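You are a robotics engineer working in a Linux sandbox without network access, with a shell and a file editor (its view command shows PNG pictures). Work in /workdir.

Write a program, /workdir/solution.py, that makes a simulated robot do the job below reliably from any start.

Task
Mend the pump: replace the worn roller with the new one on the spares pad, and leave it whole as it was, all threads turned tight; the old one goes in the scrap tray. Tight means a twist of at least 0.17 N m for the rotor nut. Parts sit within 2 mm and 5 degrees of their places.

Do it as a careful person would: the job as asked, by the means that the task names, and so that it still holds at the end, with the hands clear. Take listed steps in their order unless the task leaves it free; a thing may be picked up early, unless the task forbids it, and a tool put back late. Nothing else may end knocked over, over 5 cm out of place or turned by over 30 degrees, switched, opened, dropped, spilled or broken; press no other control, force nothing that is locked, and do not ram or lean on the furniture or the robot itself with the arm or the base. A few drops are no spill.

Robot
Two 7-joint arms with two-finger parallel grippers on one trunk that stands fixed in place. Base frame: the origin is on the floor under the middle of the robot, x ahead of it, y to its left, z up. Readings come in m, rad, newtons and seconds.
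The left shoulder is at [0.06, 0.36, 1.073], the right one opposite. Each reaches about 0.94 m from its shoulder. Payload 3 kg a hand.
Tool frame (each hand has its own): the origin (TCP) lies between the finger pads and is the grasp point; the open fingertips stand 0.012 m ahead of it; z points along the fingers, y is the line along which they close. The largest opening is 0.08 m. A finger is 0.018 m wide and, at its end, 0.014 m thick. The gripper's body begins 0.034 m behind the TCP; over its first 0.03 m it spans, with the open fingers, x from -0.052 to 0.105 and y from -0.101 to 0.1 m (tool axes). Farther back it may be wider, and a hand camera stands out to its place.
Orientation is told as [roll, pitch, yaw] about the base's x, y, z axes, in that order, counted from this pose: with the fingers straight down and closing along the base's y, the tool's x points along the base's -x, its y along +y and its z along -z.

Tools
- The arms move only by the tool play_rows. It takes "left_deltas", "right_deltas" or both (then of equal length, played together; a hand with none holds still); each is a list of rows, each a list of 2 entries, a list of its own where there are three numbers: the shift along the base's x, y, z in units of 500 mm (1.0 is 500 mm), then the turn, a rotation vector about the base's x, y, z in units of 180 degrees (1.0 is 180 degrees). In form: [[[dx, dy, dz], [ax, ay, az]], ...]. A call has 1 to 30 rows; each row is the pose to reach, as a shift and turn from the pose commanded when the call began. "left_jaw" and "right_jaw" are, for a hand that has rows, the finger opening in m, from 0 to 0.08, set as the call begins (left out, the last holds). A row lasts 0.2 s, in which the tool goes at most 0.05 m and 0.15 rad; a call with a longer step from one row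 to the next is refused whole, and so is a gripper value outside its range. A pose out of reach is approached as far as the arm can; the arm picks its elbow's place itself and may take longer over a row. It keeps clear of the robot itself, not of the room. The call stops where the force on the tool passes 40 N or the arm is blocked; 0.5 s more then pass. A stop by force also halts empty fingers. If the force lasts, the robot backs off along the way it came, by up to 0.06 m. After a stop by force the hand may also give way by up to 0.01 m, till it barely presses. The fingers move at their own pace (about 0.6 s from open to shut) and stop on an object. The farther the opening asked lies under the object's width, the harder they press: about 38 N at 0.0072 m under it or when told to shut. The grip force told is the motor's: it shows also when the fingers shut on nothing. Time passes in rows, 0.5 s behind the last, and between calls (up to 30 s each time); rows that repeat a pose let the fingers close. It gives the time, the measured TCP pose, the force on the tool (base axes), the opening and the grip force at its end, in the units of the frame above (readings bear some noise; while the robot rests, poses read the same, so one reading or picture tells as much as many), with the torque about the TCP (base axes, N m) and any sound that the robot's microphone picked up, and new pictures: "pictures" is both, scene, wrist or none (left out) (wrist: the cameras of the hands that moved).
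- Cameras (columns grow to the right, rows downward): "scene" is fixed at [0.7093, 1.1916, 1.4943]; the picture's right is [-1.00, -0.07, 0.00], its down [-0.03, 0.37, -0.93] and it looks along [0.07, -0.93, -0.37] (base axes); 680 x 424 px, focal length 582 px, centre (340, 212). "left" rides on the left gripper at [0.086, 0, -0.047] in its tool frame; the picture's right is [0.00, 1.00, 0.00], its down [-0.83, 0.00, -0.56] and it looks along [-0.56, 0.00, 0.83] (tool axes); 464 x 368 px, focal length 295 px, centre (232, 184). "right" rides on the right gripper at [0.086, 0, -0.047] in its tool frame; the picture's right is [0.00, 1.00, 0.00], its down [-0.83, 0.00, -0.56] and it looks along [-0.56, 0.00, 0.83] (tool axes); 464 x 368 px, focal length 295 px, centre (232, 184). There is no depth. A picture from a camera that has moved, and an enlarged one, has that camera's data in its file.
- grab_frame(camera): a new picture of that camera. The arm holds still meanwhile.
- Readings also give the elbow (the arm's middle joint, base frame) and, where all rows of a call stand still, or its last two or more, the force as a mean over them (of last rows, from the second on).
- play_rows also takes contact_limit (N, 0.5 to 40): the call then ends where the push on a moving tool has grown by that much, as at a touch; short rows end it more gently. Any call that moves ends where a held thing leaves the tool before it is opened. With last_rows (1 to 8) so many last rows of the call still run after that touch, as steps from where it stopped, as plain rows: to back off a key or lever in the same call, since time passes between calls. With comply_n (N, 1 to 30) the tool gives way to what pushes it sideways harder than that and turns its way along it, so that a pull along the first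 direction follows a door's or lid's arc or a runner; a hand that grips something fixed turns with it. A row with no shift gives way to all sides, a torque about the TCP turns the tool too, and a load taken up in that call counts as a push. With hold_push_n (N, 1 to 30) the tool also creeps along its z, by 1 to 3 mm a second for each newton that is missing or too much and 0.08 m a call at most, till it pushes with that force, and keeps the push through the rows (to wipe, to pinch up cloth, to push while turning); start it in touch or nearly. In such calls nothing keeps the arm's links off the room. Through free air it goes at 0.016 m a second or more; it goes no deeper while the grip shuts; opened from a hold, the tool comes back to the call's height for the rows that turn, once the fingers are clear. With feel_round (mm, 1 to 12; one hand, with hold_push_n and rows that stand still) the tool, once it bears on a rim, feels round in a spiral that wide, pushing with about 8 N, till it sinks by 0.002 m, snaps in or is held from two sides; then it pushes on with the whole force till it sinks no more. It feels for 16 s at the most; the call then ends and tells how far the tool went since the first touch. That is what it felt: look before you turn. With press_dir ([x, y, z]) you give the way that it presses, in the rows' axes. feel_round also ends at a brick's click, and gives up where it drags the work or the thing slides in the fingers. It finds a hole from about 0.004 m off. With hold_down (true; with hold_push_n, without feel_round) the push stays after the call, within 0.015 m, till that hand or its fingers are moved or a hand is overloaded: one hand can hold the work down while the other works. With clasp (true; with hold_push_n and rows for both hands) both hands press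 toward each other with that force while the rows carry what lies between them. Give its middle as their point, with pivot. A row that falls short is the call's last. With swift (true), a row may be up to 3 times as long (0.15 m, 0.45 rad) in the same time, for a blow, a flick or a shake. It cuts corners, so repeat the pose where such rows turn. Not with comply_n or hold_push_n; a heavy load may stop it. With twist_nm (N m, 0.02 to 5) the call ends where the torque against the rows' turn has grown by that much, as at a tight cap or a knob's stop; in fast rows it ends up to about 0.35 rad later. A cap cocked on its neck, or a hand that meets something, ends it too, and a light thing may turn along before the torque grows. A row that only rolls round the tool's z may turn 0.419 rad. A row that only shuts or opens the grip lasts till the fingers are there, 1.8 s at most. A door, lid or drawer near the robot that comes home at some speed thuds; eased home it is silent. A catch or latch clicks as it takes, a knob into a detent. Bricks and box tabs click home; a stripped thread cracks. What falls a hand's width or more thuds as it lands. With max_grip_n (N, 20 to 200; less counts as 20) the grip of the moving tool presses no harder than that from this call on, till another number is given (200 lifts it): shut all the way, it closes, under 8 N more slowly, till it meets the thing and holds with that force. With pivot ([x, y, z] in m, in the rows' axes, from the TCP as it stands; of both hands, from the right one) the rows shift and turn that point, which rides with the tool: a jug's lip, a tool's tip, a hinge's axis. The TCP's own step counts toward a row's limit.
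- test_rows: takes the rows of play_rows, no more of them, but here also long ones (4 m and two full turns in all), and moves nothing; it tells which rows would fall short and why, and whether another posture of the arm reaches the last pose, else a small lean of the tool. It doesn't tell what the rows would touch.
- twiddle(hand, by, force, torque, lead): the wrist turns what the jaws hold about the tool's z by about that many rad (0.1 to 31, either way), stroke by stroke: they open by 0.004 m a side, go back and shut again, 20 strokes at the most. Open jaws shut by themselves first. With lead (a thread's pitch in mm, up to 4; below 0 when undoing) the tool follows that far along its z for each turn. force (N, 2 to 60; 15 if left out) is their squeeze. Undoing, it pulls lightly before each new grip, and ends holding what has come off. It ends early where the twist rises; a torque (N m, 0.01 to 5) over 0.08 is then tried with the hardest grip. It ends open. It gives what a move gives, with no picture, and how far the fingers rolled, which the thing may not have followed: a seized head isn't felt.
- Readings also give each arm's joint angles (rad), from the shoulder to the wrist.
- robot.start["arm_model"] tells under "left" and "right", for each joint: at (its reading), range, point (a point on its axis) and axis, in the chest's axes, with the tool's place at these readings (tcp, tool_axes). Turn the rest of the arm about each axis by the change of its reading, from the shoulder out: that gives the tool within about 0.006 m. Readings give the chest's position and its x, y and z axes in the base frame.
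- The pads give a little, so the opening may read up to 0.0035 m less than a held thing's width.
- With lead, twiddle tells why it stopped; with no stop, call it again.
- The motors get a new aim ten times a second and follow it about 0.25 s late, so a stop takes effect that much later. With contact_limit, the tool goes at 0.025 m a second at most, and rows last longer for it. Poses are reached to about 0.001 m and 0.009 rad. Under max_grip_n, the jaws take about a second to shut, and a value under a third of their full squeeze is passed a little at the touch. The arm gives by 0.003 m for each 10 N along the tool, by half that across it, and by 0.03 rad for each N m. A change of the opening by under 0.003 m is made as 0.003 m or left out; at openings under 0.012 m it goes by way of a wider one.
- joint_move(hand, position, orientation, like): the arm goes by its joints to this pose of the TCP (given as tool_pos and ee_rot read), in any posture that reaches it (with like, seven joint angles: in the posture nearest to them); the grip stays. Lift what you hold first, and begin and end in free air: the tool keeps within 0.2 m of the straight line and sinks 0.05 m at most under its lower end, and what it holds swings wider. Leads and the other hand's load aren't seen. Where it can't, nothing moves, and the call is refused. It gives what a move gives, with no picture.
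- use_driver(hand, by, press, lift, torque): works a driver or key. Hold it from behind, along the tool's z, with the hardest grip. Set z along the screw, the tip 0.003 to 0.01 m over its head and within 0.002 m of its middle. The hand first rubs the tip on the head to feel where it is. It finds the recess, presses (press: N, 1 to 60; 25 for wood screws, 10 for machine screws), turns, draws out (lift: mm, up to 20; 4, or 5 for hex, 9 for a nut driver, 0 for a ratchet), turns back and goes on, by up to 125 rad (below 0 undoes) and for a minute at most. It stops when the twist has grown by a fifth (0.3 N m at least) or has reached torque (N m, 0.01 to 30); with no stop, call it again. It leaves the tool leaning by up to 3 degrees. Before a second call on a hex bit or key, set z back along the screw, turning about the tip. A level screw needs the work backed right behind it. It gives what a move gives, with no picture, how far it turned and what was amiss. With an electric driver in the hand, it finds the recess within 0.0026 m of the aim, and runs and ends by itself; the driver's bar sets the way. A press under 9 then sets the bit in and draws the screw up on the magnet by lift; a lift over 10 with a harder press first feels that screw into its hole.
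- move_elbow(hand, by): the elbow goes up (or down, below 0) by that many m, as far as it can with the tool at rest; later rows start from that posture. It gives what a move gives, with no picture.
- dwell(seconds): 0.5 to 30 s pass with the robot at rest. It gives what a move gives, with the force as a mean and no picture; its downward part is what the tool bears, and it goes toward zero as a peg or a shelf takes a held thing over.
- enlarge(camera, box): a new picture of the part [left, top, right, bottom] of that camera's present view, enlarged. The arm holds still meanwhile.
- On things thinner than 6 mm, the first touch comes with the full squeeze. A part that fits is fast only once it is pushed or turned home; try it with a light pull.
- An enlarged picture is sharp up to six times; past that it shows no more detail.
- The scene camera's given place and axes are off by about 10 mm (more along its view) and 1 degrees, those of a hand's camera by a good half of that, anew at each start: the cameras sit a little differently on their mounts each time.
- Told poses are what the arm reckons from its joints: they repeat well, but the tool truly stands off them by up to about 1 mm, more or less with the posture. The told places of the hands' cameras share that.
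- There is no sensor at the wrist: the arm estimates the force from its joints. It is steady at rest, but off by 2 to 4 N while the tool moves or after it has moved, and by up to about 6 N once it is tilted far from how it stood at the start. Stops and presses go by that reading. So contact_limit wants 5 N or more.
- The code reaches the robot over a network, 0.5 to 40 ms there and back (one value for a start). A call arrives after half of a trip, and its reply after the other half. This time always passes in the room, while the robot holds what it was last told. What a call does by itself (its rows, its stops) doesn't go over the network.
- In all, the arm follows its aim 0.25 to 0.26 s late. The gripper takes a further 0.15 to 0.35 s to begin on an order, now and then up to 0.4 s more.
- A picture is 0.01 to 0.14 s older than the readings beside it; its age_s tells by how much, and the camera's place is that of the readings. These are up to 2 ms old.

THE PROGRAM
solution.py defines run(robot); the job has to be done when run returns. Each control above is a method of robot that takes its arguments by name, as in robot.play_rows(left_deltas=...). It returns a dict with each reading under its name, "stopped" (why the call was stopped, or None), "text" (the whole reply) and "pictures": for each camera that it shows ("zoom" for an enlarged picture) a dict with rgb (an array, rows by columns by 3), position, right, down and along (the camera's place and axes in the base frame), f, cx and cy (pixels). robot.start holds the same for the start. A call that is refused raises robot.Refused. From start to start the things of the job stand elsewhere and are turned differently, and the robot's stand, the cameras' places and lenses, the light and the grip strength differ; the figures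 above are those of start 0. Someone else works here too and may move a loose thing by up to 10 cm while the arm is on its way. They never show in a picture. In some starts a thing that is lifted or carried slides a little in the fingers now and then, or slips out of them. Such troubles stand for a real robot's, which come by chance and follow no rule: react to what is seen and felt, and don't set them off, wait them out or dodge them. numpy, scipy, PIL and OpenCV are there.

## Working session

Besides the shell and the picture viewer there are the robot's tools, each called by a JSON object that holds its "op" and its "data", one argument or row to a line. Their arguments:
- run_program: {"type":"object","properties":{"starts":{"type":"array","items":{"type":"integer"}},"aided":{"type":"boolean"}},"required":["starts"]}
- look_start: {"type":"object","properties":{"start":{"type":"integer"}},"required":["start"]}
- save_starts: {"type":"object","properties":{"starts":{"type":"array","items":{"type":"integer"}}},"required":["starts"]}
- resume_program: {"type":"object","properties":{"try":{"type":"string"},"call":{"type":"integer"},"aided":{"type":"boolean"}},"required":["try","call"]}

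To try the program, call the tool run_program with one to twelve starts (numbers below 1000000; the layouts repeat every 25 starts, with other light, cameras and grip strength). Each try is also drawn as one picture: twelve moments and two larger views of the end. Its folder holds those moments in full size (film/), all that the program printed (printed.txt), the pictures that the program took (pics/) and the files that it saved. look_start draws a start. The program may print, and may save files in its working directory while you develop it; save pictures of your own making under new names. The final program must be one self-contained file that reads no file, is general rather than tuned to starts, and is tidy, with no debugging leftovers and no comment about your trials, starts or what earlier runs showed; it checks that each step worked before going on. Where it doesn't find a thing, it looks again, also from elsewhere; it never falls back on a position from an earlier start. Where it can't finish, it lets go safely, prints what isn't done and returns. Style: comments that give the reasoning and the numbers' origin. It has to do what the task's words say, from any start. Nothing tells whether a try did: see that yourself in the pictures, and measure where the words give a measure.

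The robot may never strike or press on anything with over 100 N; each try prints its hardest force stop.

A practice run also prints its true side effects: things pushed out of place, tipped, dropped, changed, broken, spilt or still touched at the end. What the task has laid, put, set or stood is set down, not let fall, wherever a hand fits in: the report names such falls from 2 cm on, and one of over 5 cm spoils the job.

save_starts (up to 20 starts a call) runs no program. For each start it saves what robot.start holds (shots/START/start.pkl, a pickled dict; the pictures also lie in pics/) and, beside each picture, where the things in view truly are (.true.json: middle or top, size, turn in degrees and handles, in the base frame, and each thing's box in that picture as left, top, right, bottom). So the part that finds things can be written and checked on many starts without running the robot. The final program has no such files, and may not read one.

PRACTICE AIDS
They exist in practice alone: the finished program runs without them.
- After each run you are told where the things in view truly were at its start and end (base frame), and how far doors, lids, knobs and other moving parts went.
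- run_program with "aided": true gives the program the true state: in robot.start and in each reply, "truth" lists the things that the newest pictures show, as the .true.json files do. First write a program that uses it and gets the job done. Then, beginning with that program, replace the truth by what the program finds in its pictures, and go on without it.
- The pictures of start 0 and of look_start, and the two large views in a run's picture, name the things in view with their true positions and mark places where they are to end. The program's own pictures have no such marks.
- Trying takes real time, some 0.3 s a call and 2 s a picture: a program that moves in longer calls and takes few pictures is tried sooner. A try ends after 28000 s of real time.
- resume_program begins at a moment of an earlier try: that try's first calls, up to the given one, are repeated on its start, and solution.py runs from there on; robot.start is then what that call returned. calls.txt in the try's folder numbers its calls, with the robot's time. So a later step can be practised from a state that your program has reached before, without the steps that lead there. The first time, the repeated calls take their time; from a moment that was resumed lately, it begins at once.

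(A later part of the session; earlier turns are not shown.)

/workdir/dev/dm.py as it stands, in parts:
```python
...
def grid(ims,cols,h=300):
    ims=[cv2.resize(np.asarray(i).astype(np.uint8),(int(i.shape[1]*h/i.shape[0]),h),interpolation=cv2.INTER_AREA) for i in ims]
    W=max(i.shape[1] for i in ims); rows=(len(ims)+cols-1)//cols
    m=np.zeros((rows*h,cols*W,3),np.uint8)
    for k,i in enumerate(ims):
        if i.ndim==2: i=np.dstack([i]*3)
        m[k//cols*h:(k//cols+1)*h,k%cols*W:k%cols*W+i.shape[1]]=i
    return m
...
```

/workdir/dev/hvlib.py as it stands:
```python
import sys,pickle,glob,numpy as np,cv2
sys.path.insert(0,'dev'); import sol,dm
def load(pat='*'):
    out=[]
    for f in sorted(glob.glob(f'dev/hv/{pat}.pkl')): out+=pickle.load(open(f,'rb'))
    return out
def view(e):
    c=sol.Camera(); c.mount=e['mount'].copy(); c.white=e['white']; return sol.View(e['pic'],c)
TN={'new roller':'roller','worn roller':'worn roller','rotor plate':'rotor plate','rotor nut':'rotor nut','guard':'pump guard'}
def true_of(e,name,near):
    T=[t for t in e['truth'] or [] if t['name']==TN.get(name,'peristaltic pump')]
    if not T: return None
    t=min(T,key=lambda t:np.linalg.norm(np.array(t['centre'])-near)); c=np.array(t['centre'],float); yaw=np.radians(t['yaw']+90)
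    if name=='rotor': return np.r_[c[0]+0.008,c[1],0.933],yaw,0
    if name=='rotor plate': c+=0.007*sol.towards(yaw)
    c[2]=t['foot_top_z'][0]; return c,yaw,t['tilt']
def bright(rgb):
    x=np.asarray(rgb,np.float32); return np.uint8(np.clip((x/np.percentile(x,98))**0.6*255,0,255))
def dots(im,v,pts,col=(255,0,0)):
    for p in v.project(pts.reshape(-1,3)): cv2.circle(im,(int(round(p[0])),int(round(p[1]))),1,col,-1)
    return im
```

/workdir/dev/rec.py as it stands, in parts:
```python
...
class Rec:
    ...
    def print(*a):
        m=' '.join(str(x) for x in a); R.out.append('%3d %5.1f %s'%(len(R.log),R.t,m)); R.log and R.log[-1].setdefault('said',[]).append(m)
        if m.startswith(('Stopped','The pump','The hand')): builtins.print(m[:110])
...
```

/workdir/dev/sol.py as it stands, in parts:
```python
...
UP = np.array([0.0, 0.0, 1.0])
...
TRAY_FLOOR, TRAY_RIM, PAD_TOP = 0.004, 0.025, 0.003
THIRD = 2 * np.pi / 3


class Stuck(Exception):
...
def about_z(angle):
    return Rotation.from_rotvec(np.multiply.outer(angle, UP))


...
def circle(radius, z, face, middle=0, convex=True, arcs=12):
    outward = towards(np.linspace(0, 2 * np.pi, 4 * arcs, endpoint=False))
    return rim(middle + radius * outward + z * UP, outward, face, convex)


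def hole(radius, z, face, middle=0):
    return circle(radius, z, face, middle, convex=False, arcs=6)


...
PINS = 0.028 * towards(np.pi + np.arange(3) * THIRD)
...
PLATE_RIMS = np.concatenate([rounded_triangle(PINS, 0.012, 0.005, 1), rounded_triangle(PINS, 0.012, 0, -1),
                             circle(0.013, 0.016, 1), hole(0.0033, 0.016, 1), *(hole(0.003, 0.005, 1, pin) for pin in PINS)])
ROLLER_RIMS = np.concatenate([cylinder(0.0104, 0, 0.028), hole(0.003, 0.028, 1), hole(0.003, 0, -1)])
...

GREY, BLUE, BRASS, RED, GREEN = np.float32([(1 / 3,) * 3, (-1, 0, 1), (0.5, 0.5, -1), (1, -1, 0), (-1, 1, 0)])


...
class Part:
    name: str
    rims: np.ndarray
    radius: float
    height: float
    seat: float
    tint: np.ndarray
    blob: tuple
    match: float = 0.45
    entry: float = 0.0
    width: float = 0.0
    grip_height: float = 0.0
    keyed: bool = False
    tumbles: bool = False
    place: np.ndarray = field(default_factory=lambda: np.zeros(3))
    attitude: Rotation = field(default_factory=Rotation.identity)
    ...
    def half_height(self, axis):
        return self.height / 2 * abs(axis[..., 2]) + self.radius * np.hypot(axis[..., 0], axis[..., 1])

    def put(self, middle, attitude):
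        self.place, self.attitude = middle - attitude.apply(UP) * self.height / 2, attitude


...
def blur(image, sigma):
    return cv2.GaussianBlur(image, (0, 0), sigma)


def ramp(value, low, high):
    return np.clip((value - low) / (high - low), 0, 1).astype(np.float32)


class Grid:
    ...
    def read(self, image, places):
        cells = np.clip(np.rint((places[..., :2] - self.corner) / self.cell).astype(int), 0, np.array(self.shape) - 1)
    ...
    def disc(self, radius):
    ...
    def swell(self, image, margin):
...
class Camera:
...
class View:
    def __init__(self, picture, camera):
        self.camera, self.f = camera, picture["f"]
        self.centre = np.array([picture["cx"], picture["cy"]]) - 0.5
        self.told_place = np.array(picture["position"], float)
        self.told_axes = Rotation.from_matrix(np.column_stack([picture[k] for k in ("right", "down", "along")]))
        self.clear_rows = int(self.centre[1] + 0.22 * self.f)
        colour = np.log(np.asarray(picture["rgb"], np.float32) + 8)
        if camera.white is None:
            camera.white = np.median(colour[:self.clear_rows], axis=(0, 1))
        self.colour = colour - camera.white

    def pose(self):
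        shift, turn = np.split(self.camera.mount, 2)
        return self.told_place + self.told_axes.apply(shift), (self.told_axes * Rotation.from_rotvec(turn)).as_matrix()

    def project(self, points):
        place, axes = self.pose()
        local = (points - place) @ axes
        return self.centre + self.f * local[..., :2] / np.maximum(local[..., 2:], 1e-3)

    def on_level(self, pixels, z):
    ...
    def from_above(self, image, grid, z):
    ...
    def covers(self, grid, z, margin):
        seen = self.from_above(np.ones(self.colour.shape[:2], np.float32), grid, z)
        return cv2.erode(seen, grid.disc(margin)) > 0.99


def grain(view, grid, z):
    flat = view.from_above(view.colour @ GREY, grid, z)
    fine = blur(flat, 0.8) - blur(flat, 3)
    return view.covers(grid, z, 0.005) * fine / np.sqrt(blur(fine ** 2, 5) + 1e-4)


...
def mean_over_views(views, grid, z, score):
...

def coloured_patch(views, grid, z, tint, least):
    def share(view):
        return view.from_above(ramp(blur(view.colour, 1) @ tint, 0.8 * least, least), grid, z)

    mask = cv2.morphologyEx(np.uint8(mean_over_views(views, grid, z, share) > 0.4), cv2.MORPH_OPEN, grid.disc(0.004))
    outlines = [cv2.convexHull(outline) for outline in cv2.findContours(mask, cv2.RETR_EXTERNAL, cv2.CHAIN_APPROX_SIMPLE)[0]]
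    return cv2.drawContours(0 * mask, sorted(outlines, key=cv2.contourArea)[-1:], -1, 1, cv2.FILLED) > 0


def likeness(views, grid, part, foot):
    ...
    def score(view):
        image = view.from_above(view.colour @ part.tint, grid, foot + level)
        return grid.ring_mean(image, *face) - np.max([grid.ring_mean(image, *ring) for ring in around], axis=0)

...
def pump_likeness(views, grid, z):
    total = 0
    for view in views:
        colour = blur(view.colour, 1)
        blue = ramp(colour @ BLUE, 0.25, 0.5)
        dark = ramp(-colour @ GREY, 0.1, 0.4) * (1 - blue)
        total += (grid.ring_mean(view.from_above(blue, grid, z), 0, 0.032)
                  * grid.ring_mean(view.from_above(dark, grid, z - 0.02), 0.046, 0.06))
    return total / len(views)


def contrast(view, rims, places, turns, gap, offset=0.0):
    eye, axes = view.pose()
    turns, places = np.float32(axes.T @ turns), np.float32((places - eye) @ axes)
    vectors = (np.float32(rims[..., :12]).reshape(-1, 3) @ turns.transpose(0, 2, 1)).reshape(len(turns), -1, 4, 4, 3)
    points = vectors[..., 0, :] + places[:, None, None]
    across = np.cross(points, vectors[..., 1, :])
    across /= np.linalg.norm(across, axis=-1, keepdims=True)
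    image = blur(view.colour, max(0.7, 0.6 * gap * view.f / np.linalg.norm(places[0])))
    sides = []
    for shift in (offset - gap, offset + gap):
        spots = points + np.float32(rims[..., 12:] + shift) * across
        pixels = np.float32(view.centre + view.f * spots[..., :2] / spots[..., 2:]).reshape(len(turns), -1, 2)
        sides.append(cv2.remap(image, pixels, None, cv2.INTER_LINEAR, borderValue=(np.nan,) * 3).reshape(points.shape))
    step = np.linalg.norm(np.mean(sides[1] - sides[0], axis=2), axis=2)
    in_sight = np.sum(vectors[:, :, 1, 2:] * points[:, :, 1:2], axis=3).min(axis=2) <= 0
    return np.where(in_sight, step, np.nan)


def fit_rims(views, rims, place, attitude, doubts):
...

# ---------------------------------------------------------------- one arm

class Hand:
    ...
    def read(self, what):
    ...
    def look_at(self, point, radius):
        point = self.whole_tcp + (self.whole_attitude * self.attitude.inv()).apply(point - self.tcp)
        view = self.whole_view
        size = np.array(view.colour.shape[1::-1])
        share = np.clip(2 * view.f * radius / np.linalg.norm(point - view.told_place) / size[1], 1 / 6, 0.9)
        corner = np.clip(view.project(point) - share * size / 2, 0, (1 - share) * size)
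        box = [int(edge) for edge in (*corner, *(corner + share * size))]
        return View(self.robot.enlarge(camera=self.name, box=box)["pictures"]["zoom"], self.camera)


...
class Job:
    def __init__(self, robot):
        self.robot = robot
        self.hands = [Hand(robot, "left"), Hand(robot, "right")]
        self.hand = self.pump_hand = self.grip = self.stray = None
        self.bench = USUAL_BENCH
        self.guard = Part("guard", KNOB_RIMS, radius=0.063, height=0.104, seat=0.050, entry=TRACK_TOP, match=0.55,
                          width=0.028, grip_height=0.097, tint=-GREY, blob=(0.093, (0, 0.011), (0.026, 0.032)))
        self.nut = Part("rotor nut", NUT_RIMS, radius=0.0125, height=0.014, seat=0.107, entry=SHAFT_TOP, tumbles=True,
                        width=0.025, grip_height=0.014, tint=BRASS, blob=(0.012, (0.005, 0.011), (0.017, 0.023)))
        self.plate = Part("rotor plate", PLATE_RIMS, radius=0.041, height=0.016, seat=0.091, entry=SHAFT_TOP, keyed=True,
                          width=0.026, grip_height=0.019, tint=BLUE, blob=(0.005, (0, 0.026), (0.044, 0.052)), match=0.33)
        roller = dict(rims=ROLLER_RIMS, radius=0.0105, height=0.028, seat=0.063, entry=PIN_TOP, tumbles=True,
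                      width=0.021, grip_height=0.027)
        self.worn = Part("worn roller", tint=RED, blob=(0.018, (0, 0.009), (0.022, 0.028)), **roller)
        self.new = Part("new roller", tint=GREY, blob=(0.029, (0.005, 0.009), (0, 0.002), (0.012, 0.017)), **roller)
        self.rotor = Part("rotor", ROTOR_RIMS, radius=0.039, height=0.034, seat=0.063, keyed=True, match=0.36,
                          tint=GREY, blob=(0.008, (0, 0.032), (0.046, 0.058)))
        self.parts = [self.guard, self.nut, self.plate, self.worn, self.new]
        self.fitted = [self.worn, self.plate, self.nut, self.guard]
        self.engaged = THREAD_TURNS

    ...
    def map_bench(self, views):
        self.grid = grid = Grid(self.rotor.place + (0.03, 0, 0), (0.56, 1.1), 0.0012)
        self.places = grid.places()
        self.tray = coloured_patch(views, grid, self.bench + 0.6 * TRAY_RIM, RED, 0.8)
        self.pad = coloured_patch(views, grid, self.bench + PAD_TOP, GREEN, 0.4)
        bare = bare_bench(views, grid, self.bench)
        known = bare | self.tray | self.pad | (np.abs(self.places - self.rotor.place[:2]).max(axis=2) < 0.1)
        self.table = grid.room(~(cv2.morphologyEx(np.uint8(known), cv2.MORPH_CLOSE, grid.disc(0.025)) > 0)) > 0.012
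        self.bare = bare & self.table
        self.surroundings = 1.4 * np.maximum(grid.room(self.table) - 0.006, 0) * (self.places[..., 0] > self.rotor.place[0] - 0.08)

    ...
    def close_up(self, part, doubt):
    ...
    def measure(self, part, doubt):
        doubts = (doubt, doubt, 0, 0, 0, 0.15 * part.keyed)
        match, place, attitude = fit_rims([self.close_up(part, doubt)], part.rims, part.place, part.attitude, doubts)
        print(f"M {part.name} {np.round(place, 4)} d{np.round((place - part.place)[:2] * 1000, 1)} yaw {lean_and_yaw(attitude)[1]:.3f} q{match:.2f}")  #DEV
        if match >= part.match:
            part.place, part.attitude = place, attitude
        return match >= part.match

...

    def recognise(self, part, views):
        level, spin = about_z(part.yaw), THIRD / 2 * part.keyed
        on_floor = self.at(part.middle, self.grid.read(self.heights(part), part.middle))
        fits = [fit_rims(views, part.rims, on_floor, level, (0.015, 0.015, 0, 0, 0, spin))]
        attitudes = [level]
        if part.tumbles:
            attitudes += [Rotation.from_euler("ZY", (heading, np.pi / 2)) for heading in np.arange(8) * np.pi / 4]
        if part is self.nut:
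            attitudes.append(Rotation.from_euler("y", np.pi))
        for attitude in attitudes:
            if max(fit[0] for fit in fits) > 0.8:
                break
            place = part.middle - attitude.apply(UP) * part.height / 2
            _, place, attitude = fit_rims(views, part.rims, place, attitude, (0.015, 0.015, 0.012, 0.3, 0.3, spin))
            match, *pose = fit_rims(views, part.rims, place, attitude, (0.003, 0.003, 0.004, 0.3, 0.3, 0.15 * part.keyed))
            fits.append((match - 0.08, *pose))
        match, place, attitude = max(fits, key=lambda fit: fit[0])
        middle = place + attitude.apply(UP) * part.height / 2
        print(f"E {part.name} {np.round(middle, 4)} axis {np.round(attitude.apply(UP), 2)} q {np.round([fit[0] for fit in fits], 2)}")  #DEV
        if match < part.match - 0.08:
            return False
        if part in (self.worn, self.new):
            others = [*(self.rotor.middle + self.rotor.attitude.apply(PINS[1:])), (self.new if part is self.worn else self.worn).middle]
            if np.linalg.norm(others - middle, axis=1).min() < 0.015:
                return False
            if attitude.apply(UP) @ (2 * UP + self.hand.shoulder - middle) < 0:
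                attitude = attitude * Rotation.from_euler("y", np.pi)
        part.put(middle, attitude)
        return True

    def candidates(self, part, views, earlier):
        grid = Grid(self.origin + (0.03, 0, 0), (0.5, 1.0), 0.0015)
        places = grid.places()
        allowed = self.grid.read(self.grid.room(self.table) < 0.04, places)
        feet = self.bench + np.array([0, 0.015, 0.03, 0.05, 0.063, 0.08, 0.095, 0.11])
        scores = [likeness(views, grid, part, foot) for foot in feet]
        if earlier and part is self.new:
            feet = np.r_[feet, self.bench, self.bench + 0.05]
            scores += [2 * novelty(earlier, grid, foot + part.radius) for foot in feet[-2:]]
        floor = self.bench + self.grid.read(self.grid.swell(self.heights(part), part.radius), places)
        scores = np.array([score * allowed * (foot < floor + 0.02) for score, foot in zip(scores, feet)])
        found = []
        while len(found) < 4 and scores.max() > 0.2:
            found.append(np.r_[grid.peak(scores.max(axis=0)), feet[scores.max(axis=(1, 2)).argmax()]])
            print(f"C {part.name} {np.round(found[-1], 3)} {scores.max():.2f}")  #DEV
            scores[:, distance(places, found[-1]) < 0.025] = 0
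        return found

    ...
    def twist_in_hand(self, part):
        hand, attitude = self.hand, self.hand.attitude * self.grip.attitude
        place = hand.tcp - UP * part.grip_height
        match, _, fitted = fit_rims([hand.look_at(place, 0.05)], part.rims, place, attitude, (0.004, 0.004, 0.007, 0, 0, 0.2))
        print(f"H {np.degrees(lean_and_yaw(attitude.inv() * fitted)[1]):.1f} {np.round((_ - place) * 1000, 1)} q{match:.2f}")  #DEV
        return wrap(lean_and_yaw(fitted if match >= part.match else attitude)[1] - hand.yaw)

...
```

```bash
cd /workdir && cat > dev/ed.py <<'E'
s=open('/workdir/dev/sol.py').read()
def rep(a,b,n=1):
    global s
    assert s.count(a)==n,(s.count(a),a); s=s.replace(a,b)
def between(a,b,new):
    global s
    assert s.count(a)==1,(s.count(a),a); i=s.index(a); j=s.index(b,i); s=s[:i]+new+s[j:]
def done(): open('/workdir/dev/sol.py','w').write(s)
E
python3 - <<'E'
exec(open('/workdir/dev/ed.py').read())
rep('''GREY, BLUE, BRASS, RED, GREEN = np.float32([(1 / 3,) * 3, (-1, 0, 1), (0.5, 0.5, -1), (1, -1, 0), (-1, 1, 0)])
''','''BLACK = ((-0.12, 0.16), (-0.14, 0.22), (-9, -0.7))
PALE = ((-0.14, 0.16), (-0.14, 0.22), (-1.4, 9))
BRASS = ((0.1, 0.47), (0.68, 9), (-9, 9))
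BLUE = ((-0.65, -0.12), (-0.75, -0.18), (-9, 9))
BROWN = ((0.24, 0.6), (0.24, 0.7), (-9, 9))
RED = ((0.68, 9), (-0.25, 0.25), (-9, 9))
GREEN = ((-9, -0.38), (0.05, 0.55), (-9, 9))
''')
rep('''    tint: np.ndarray
''','''    colour: tuple
''')
rep('''circle(0.013, 0.016, 1), hole(0.0033, 0.016, 1), *(hole(0.003, 0.005, 1, pin) for pin in PINS)])''',
'''circle(0.013, 0.016, 1), hole(0.0033, 0.016, 1), hole(0.0033, 0, -1),
                             *(hole(0.003, z, face, pin) for pin in PINS for z, face in ((0.005, 1), (0, -1)))])''')
rep('''        self.colour = colour - camera.white
''','''        self.colour = colour - camera.white
        self.grey = self.colour.mean(axis=2)
        self.masks = {}

    def mask(self, colour):
        if colour not in self.masks:
            red, green, blue = cv2.split(blur(self.colour, 1))
            self.masks[colour] = np.min([ramp(np.minimum(value - low, high - value), -0.05, 0.05) for value, (low, high)
                                         in zip((red - green, green - blue, (red + green + blue) / 3), colour)], axis=0)
        return self.masks[colour]
''')
rep("np.ones(self.colour.shape[:2], np.float32)","np.ones_like(self.grey)")
rep("view.from_above(view.colour @ GREY, grid, z)","view.from_above(view.grey, grid, z)")
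rep("np.array(view.colour.shape[1::-1])","np.array(view.grey.shape[::-1])")
between("def coloured_patch(","    outlines = ",'''def coloured_patch(views, grid, z, colour):
    share = mean_over_views(views, grid, z, lambda view: view.from_above(view.mask(colour), grid, z))
    mask = cv2.morphologyEx(np.uint8(share > 0.4), cv2.MORPH_OPEN, grid.disc(0.004))
''')
rep("view.from_above(view.colour @ part.tint, grid, foot + level)","view.from_above(view.mask(part.colour) * (1 + view.grey * (part.colour is PALE)), grid, foot + level)")
between("        colour = blur(view.colour, 1)\n        blue","        total +=",'''        blue = view.mask(BLUE)
        dark = ramp(-blur(view.grey, 1), 0.1, 0.4) * (1 - blue)
''')
between("def contrast(","# ---------------------------------------------------------------- one arm",'''def contrast(view, part, places, turns, gap, offset=0.0):
    eye, axes = view.pose()
    turns, places = np.float32(axes.T @ turns), np.float32((places - eye) @ axes)
    vectors = (np.float32(part.rims[..., :12]).reshape(-1, 3) @ turns.transpose(0, 2, 1)).reshape(len(turns), -1, 4, 4, 3)
    points = vectors[..., 0, :] + places[:, None, None]
    across = np.cross(points, vectors[..., 1, :])
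    across /= np.linalg.norm(across, axis=-1, keepdims=True)
    image = blur(np.dstack([view.colour, view.mask(part.colour)]), max(0.7, 0.6 * gap * view.f / np.linalg.norm(places[0])))
    sides = []
    for shift in (offset - gap, offset + gap):
        spots = points + np.float32(part.rims[..., 12:] + shift) * across
        pixels = np.float32(view.centre + view.f * spots[..., :2] / spots[..., 2:]).reshape(len(turns), -1, 2)
        seen = cv2.remap(image, pixels, None, cv2.INTER_LINEAR, borderValue=(np.nan,) * 4)
        sides.append(seen.reshape(len(turns), -1, 4, 4).mean(axis=2))
    in_sight = np.sum(vectors[:, :, 1, 2:] * points[:, :, 1:2], axis=3).min(axis=2) <= 0
    step = np.linalg.norm((sides[1] - sides[0]) * (1, 1, 1, MW), axis=2)
    return np.where(in_sight, step, np.nan), np.maximum(*sides)[..., 3]


MW, GMAX = 0.5, 0.002


def fit(views, part, place, attitude, doubts):
    random = np.random.default_rng(0)
    spread = np.diag(doubts)[np.flatnonzero(doubts)]
    pivot = part.rims[..., 2].mean() * UP
    size = np.abs(part.rims[..., :3] - pivot).max()

    def posed(trials):
        changes = trials @ spread
        turns = (attitude * Rotation.from_rotvec(changes[:, 3:])).as_matrix()
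        return place + attitude.apply(pivot) + changes[:, :3] - turns @ pivot, turns

    def contrasts(*arguments):
        return np.concatenate([contrast(view, part, *arguments) for view in views], axis=2)

    trials = random.uniform(-1, 1, (700 * len(spread), len(spread)))
    for _ in range(12):
        scatter = np.max(np.std(trials @ spread, axis=0) * (1, 1, 1, size, size, size))
        steps, own = contrasts(*posed(trials), np.clip(0.5 * scatter, 0.00025 * len(views), min(GMAX, size / 10)))
        best = trials[np.argsort(-np.nansum(own * steps / (steps + 0.15), axis=1))[:25]]
        trials = random.multivariate_normal(best[:10].mean(axis=0), 1.5 * np.cov(best.T), 100 * len(spread))
    places, turns = posed(best.mean(axis=0, keepdims=True))
    (inside, _), (on, own), (outside, _) = (contrasts(places, turns, 0.0003, offset) for offset in (-0.0009, 0, 0.0009))
    sharp = (on > 1.2 * np.maximum(inside, outside) + 0.01) & (own > 0.3)
    return sharp.sum() / max(np.isfinite(on).sum(), on.size / 3), places[0], Rotation.from_matrix(turns[0])


''')
rep("tint=-GREY","colour=BLACK"); rep("tint=BRASS","colour=BRASS"); rep("tint=BLUE","colour=BLUE"); rep("tint=RED","colour=BROWN"); rep("tint=GREY","colour=PALE",2)
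rep("0.6 * TRAY_RIM, RED, 0.8)","0.6 * TRAY_RIM, RED)",2); rep("PAD_TOP, GREEN, 0.4)","PAD_TOP, GREEN)")
rep("fit_rims([self.close_up(part, doubt)], part.rims,","fit([self.close_up(part, doubt)], part,")
rep("fit_rims([hand.look_at(place, 0.05)], part.rims,","fit([hand.look_at(place, 0.05)], part,")
between("    def recognise(","    def candidates(",'''    def recognise(self, part, views):
        level, spin = about_z(part.yaw), THIRD / 2 * part.keyed
        guesses = [(level, 0), (level, 0.55)]
        if part in (self.nut, self.plate):
            guesses += [(FLIP, 0), (FLIP, 0.55)]
        if part.tumbles:
            guesses += [(Rotation.from_euler("ZY", (heading, np.pi / 2)), 0.4) for heading in np.arange(8) * np.pi / 4]
        heights = self.heights(part)
        support = self.grid.swell(heights, part.radius + 0.004)
        best, log = (part.match, None, None), []
        for attitude, tilt in guesses:
            if best[0] > 0.8:
                break
            place = part.middle - attitude.apply(UP) * part.height / 2
            match, place, attitude = fit(views, part, place, attitude, (0.016, 0.016, 0.016, tilt, tilt, spin))
            if tilt or part.keyed:
                doubts = (0.004, 0.004, 0.004, tilt / 2, tilt / 2, spin / 4)
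                match, place, attitude = fit(views, part, place, attitude, doubts)
            axis = attitude.apply(UP)
            middle = place + axis * part.height / 2
            foot = middle[2] - part.half_height(axis) - self.bench
            log.append(match)  #DEV
            match -= 0.06 * (tilt > 0) + 0.3 * (not -0.007 < foot < self.grid.read(support, middle) + 0.006)
            if match > best[0]:
                floor = self.grid.read(heights, middle)
                best = match, middle + UP * (floor - foot) * (not tilt and abs(floor - foot) < 0.004), attitude
        match, middle, attitude = best
        print(f"E {part.name}", np.round(log, 2), middle is not None and (np.round(middle, 4), np.round(attitude.apply(UP), 2)))  #DEV
        self.last_log = log  #DEV
        if middle is None:
            return False
        if part is self.new:
            if np.linalg.norm(self.rotor.middle + self.rotor.attitude.apply(PINS[1:]) - middle, axis=1).min() < 0.015:
                return False
        if part in (self.worn, self.new) and attitude.apply(UP) @ (2 * UP + self.hand.shoulder - middle) < 0:
            attitude = attitude * FLIP
        part.put(middle, attitude)
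        return True

''')
rep('''THIRD = 2 * np.pi / 3
''','''THIRD = 2 * np.pi / 3
FLIP = Rotation.from_euler("y", np.pi)
''')
done()
E
cat > dev/t_ex.py <<'E'
"""re-run recognise offline on recorded examines, from guesses near the truth and from the recorded guesses"""
import sys,pickle,glob,time,numpy as np,cv2; sys.path.insert(0,'dev')
import sol,dm
from hvlib import bright,dots
def exams(pats):
    for p in pats:
        for r in sorted(glob.glob('runs/'+p)):
            L=pickle.load(open(r+'/data.pkl','rb')); st=L['start']; L=L['log']
            for i,l in enumerate(L):
                if 'exam' in l:
                    V=[]
                    for z in [x for x in L[i-5:i+1] if x['call']=='enlarge'][-2:]:
                        c=sol.Camera(); c.mount=z['mount']; c.white=z['white']; v=sol.View(z['rep']['pictures']['zoom'],c); v.rgb=z['rep']['pictures']['zoom']['rgb']; V.append(v)
                    yield r[5:8]+'_'+r[-3:],i+1,l['exam'],V,st
def job(st,e):
    class R: start=st
    J=sol.Job(R); J.hand=J.hands[0]; J.bench=e['bench']; J.grid=sol.Grid((0,0),(0.01,0.01),0.005); return J
if __name__=='__main__':
    sol.print=lambda *a:None; ims=[]; seen=set()
    for a in sys.argv[2:]: k,v=a.split('='); setattr(sol,k,float(v))
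    for r,i,e,V,st in exams(sys.argv[1].split(',')):
        J=job(st,e); p=[x for x in J.parts+[J.rotor] if x.name==e['name']][0]; p.place,p.attitude=e['guess']
        T=min(e['truth'],key=lambda t:np.linalg.norm(t['centre']-p.middle)) if e['truth'] else None
        d=np.abs(T['centre']-p.middle).max() if T else 9
        key=(r,p.name,T and tuple(np.round(T['centre'],2)),round(d,2))
        if key in seen or p is J.rotor: continue
        seen.add(key)
        fl=0.12 if T and T['foot_top_z'][0]>0.88 else 0
        J.heights=lambda _:np.full((2,2),fl if fl else min(e['floor'],0.004),np.float32)
        t0=time.time(); ok=J.recognise(p,V)
        print(r,i,p.name[-6:],'off %.0f'%(d*1000) if T else 'none',T and 'tilt %d'%T['tilt'],np.round(J.last_log,2).tolist()[:4],round(max(J.last_log),2),ok and T and (np.round((p.middle-T['centre'])*1000).tolist(),round(np.degrees(np.arccos(min(1,p.axis[2]))))),'%.0fs'%(time.time()-t0))
E
python3 dev/t_ex.py '021_*'
```

```text
021_125 57 guard off 69 tilt 23 [0.12, 0.25] 0.25 False 1s
021_125 62 guard off 66 tilt 17 [0.04, 0.0] 0.04 False 2s
021_125 72 guard off 34 tilt 14 [0.11, 0.17] 0.17 False 1s
021_125 78 guard off 200 tilt 14 [0.0, 0.19] 0.19 False 1s
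021_125 85 guard off 63 tilt 14 [0.06, 0.11] 0.11 False 1s
021_125 95 guard off 20 tilt 0 [0.26, 0.24] 0.26 False 1s
021_125 104 guard off 5 tilt 0 [0.47, 0.4] 0.47 False 1s
021_125 197  plate off 29 tilt 31 [0.25, 0.56, 0.32, 0.46] 0.56 ([6.0, 5.0, 2.0], 31) 13s
021_125 201  plate off 43 tilt 31 [0.22, 0.25, 0.23, 0.24] 0.25 False 13s
021_125 205  plate off 46 tilt 31 [0.22, 0.2, 0.16, 0.35] 0.35 False 13s
021_125 209  plate off 65 tilt 31 [0.14, 0.21, 0.11, 0.22] 0.22 False 13s
021_125 226  plate off 11 tilt 31 [0.28, 0.63, 0.32, 0.62] 0.63 ([6.0, 5.0, 3.0], 31) 12s
021_125 276 roller off 186 tilt 180 [0.0, 0.0, 0.0, 0.0] 0.0 False 12s
021_125 280 roller off 175 tilt 180 [0.0, 0.0, 0.0, 0.0] 0.0 False 12s
021_125 286 roller off 155 tilt 180 [0.0, 0.0, 0.0, 0.0] 0.0 False 13s
021_125 296 roller off 148 tilt 180 [0.0, 0.0, 0.0, 0.0] 0.0 False 13s
021_125 328 roller off 219 tilt 180 [0.0, 0.0, 0.0, 0.0] 0.0 False 13s
021_129 53 guard off 37 tilt 0 [0.1, 0.15] 0.15 False 1s
021_129 143  plate off 26 tilt 0 [0.49, 0.19, 0.19, 0.25] 0.49 ([8.0, 0.0, -0.0], 0) 12s
021_129 153  plate off 3 tilt 0 [0.63, 0.64, 0.36, 0.19] 0.64 ([7.0, 0.0, -0.0], 0) 13s
021_129 205 roller off 1 tilt 0 [0.52, 0.49, 0.56, 0.53] 0.56 ([0.0, -0.0, -0.0], 0) 12s
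021_129 217 roller off 1 tilt 0 [0.73, 0.38, 0.37, 0.41] 0.73 ([0.0, 1.0, -0.0], 0) 11s
021_129 231 roller off 17 tilt 180 [0.83] 0.83 ([1.0, -0.0, -0.0], 0) 0s
021_129 251 roller off 1 tilt 180 [0.71, 0.69, 0.67, 0.77] 0.77 ([-0.0, -1.0, -0.0], 0) 12s
021_129 313  plate off 8 tilt 0 [0.6, 0.53, 0.48, 0.45] 0.6 ([-1.0, -6.0, -0.0], 0) 13s
021_129 328  plate off 27 tilt 0 [0.57, 0.28, 0.41, 0.25] 0.57 ([-6.0, -4.0, -0.0], 0) 14s
021_129 347  plate off 7 tilt 0 [0.72, 0.72, 0.58, 0.57] 0.72 ([-7.0, -3.0, -0.0], 0) 13s
021_129 431 or nut off 0 tilt 0 [0.7, 0.69, 0.39, 0.3] 0.7 ([0.0, -1.0, -0.0], 0) 14s
021_129 466 or nut off 1 tilt 0 [0.73, 0.69, 0.35, 0.3] 0.73 ([1.0, -0.0, -0.0], 0) 15s
021_129 567  plate off 6 tilt 0 [0.18, 0.24, 0.15, 0.19] 0.24 False 13s
021_129 577  plate off 28 tilt 0 [0.22, 0.24, 0.23, 0.14] 0.24 False 13s
021_129 581  plate off 61 tilt 0 [0.21, 0.2, 0.31, 0.2] 0.31 False 13s
021_129 589  plate off 91 tilt 0 [0.18, 0.23, 0.21, 0.15] 0.23 False 13s
021_129 595  plate off 35 tilt 0 [0.13, 0.24, 0.13, 0.15] 0.24 False 12s
021_129 617  plate off 194 tilt 0 [0.0, 0.0, 0.0, 0.0] 0.0 False 12s
021_129 637  plate off 76 tilt 0 [0.19, 0.19, 0.12, 0.31] 0.31 False 12s
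021_129 661  plate off 104 tilt 0 [0.0, 0.0, 0.0, 0.0] 0.0 False 12s
021_135 52 guard off 1 tilt 0 [0.91] 0.91 ([0.0, 0.0, 1.0], 0) 0s
021_135 148  plate off 21 tilt 180 [0.26, 0.33, 0.31, 0.34] 0.34 False 12s
021_135 158  plate off 6 tilt 180 [0.28, 0.26, 0.33, 0.4] 0.4 ([-5.0, 5.0, 1.0], 178) 12s
021_135 162  plate off 51 tilt 180 [0.29, 0.25, 0.31, 0.16] 0.31 False 12s
021_141 51 guard off 12 tilt 2 [0.53, 0.57] 0.57 False 1s
021_141 161  plate off 7 tilt 0 [0.45, 0.47, 0.14, 0.25] 0.47 ([7.0, -0.0, -2.0], 0) 11s
021_141 202 roller off 1 tilt 0 [0.54, 0.57, 0.35, 0.23] 0.57 ([1.0, 0.0, -0.0], 0) 11s
021_141 220 roller off 250 tilt 0 [0.0, 0.0, 0.0, 0.0] 0.0 False 11s
021_141 224 roller off 152 tilt 0 [0.0, 0.0, 0.0, 0.0] 0.0 False 12s
021_141 246 roller off 157 tilt 0 [0.0, 0.0, 0.0, 0.0] 0.0 False 11s
```

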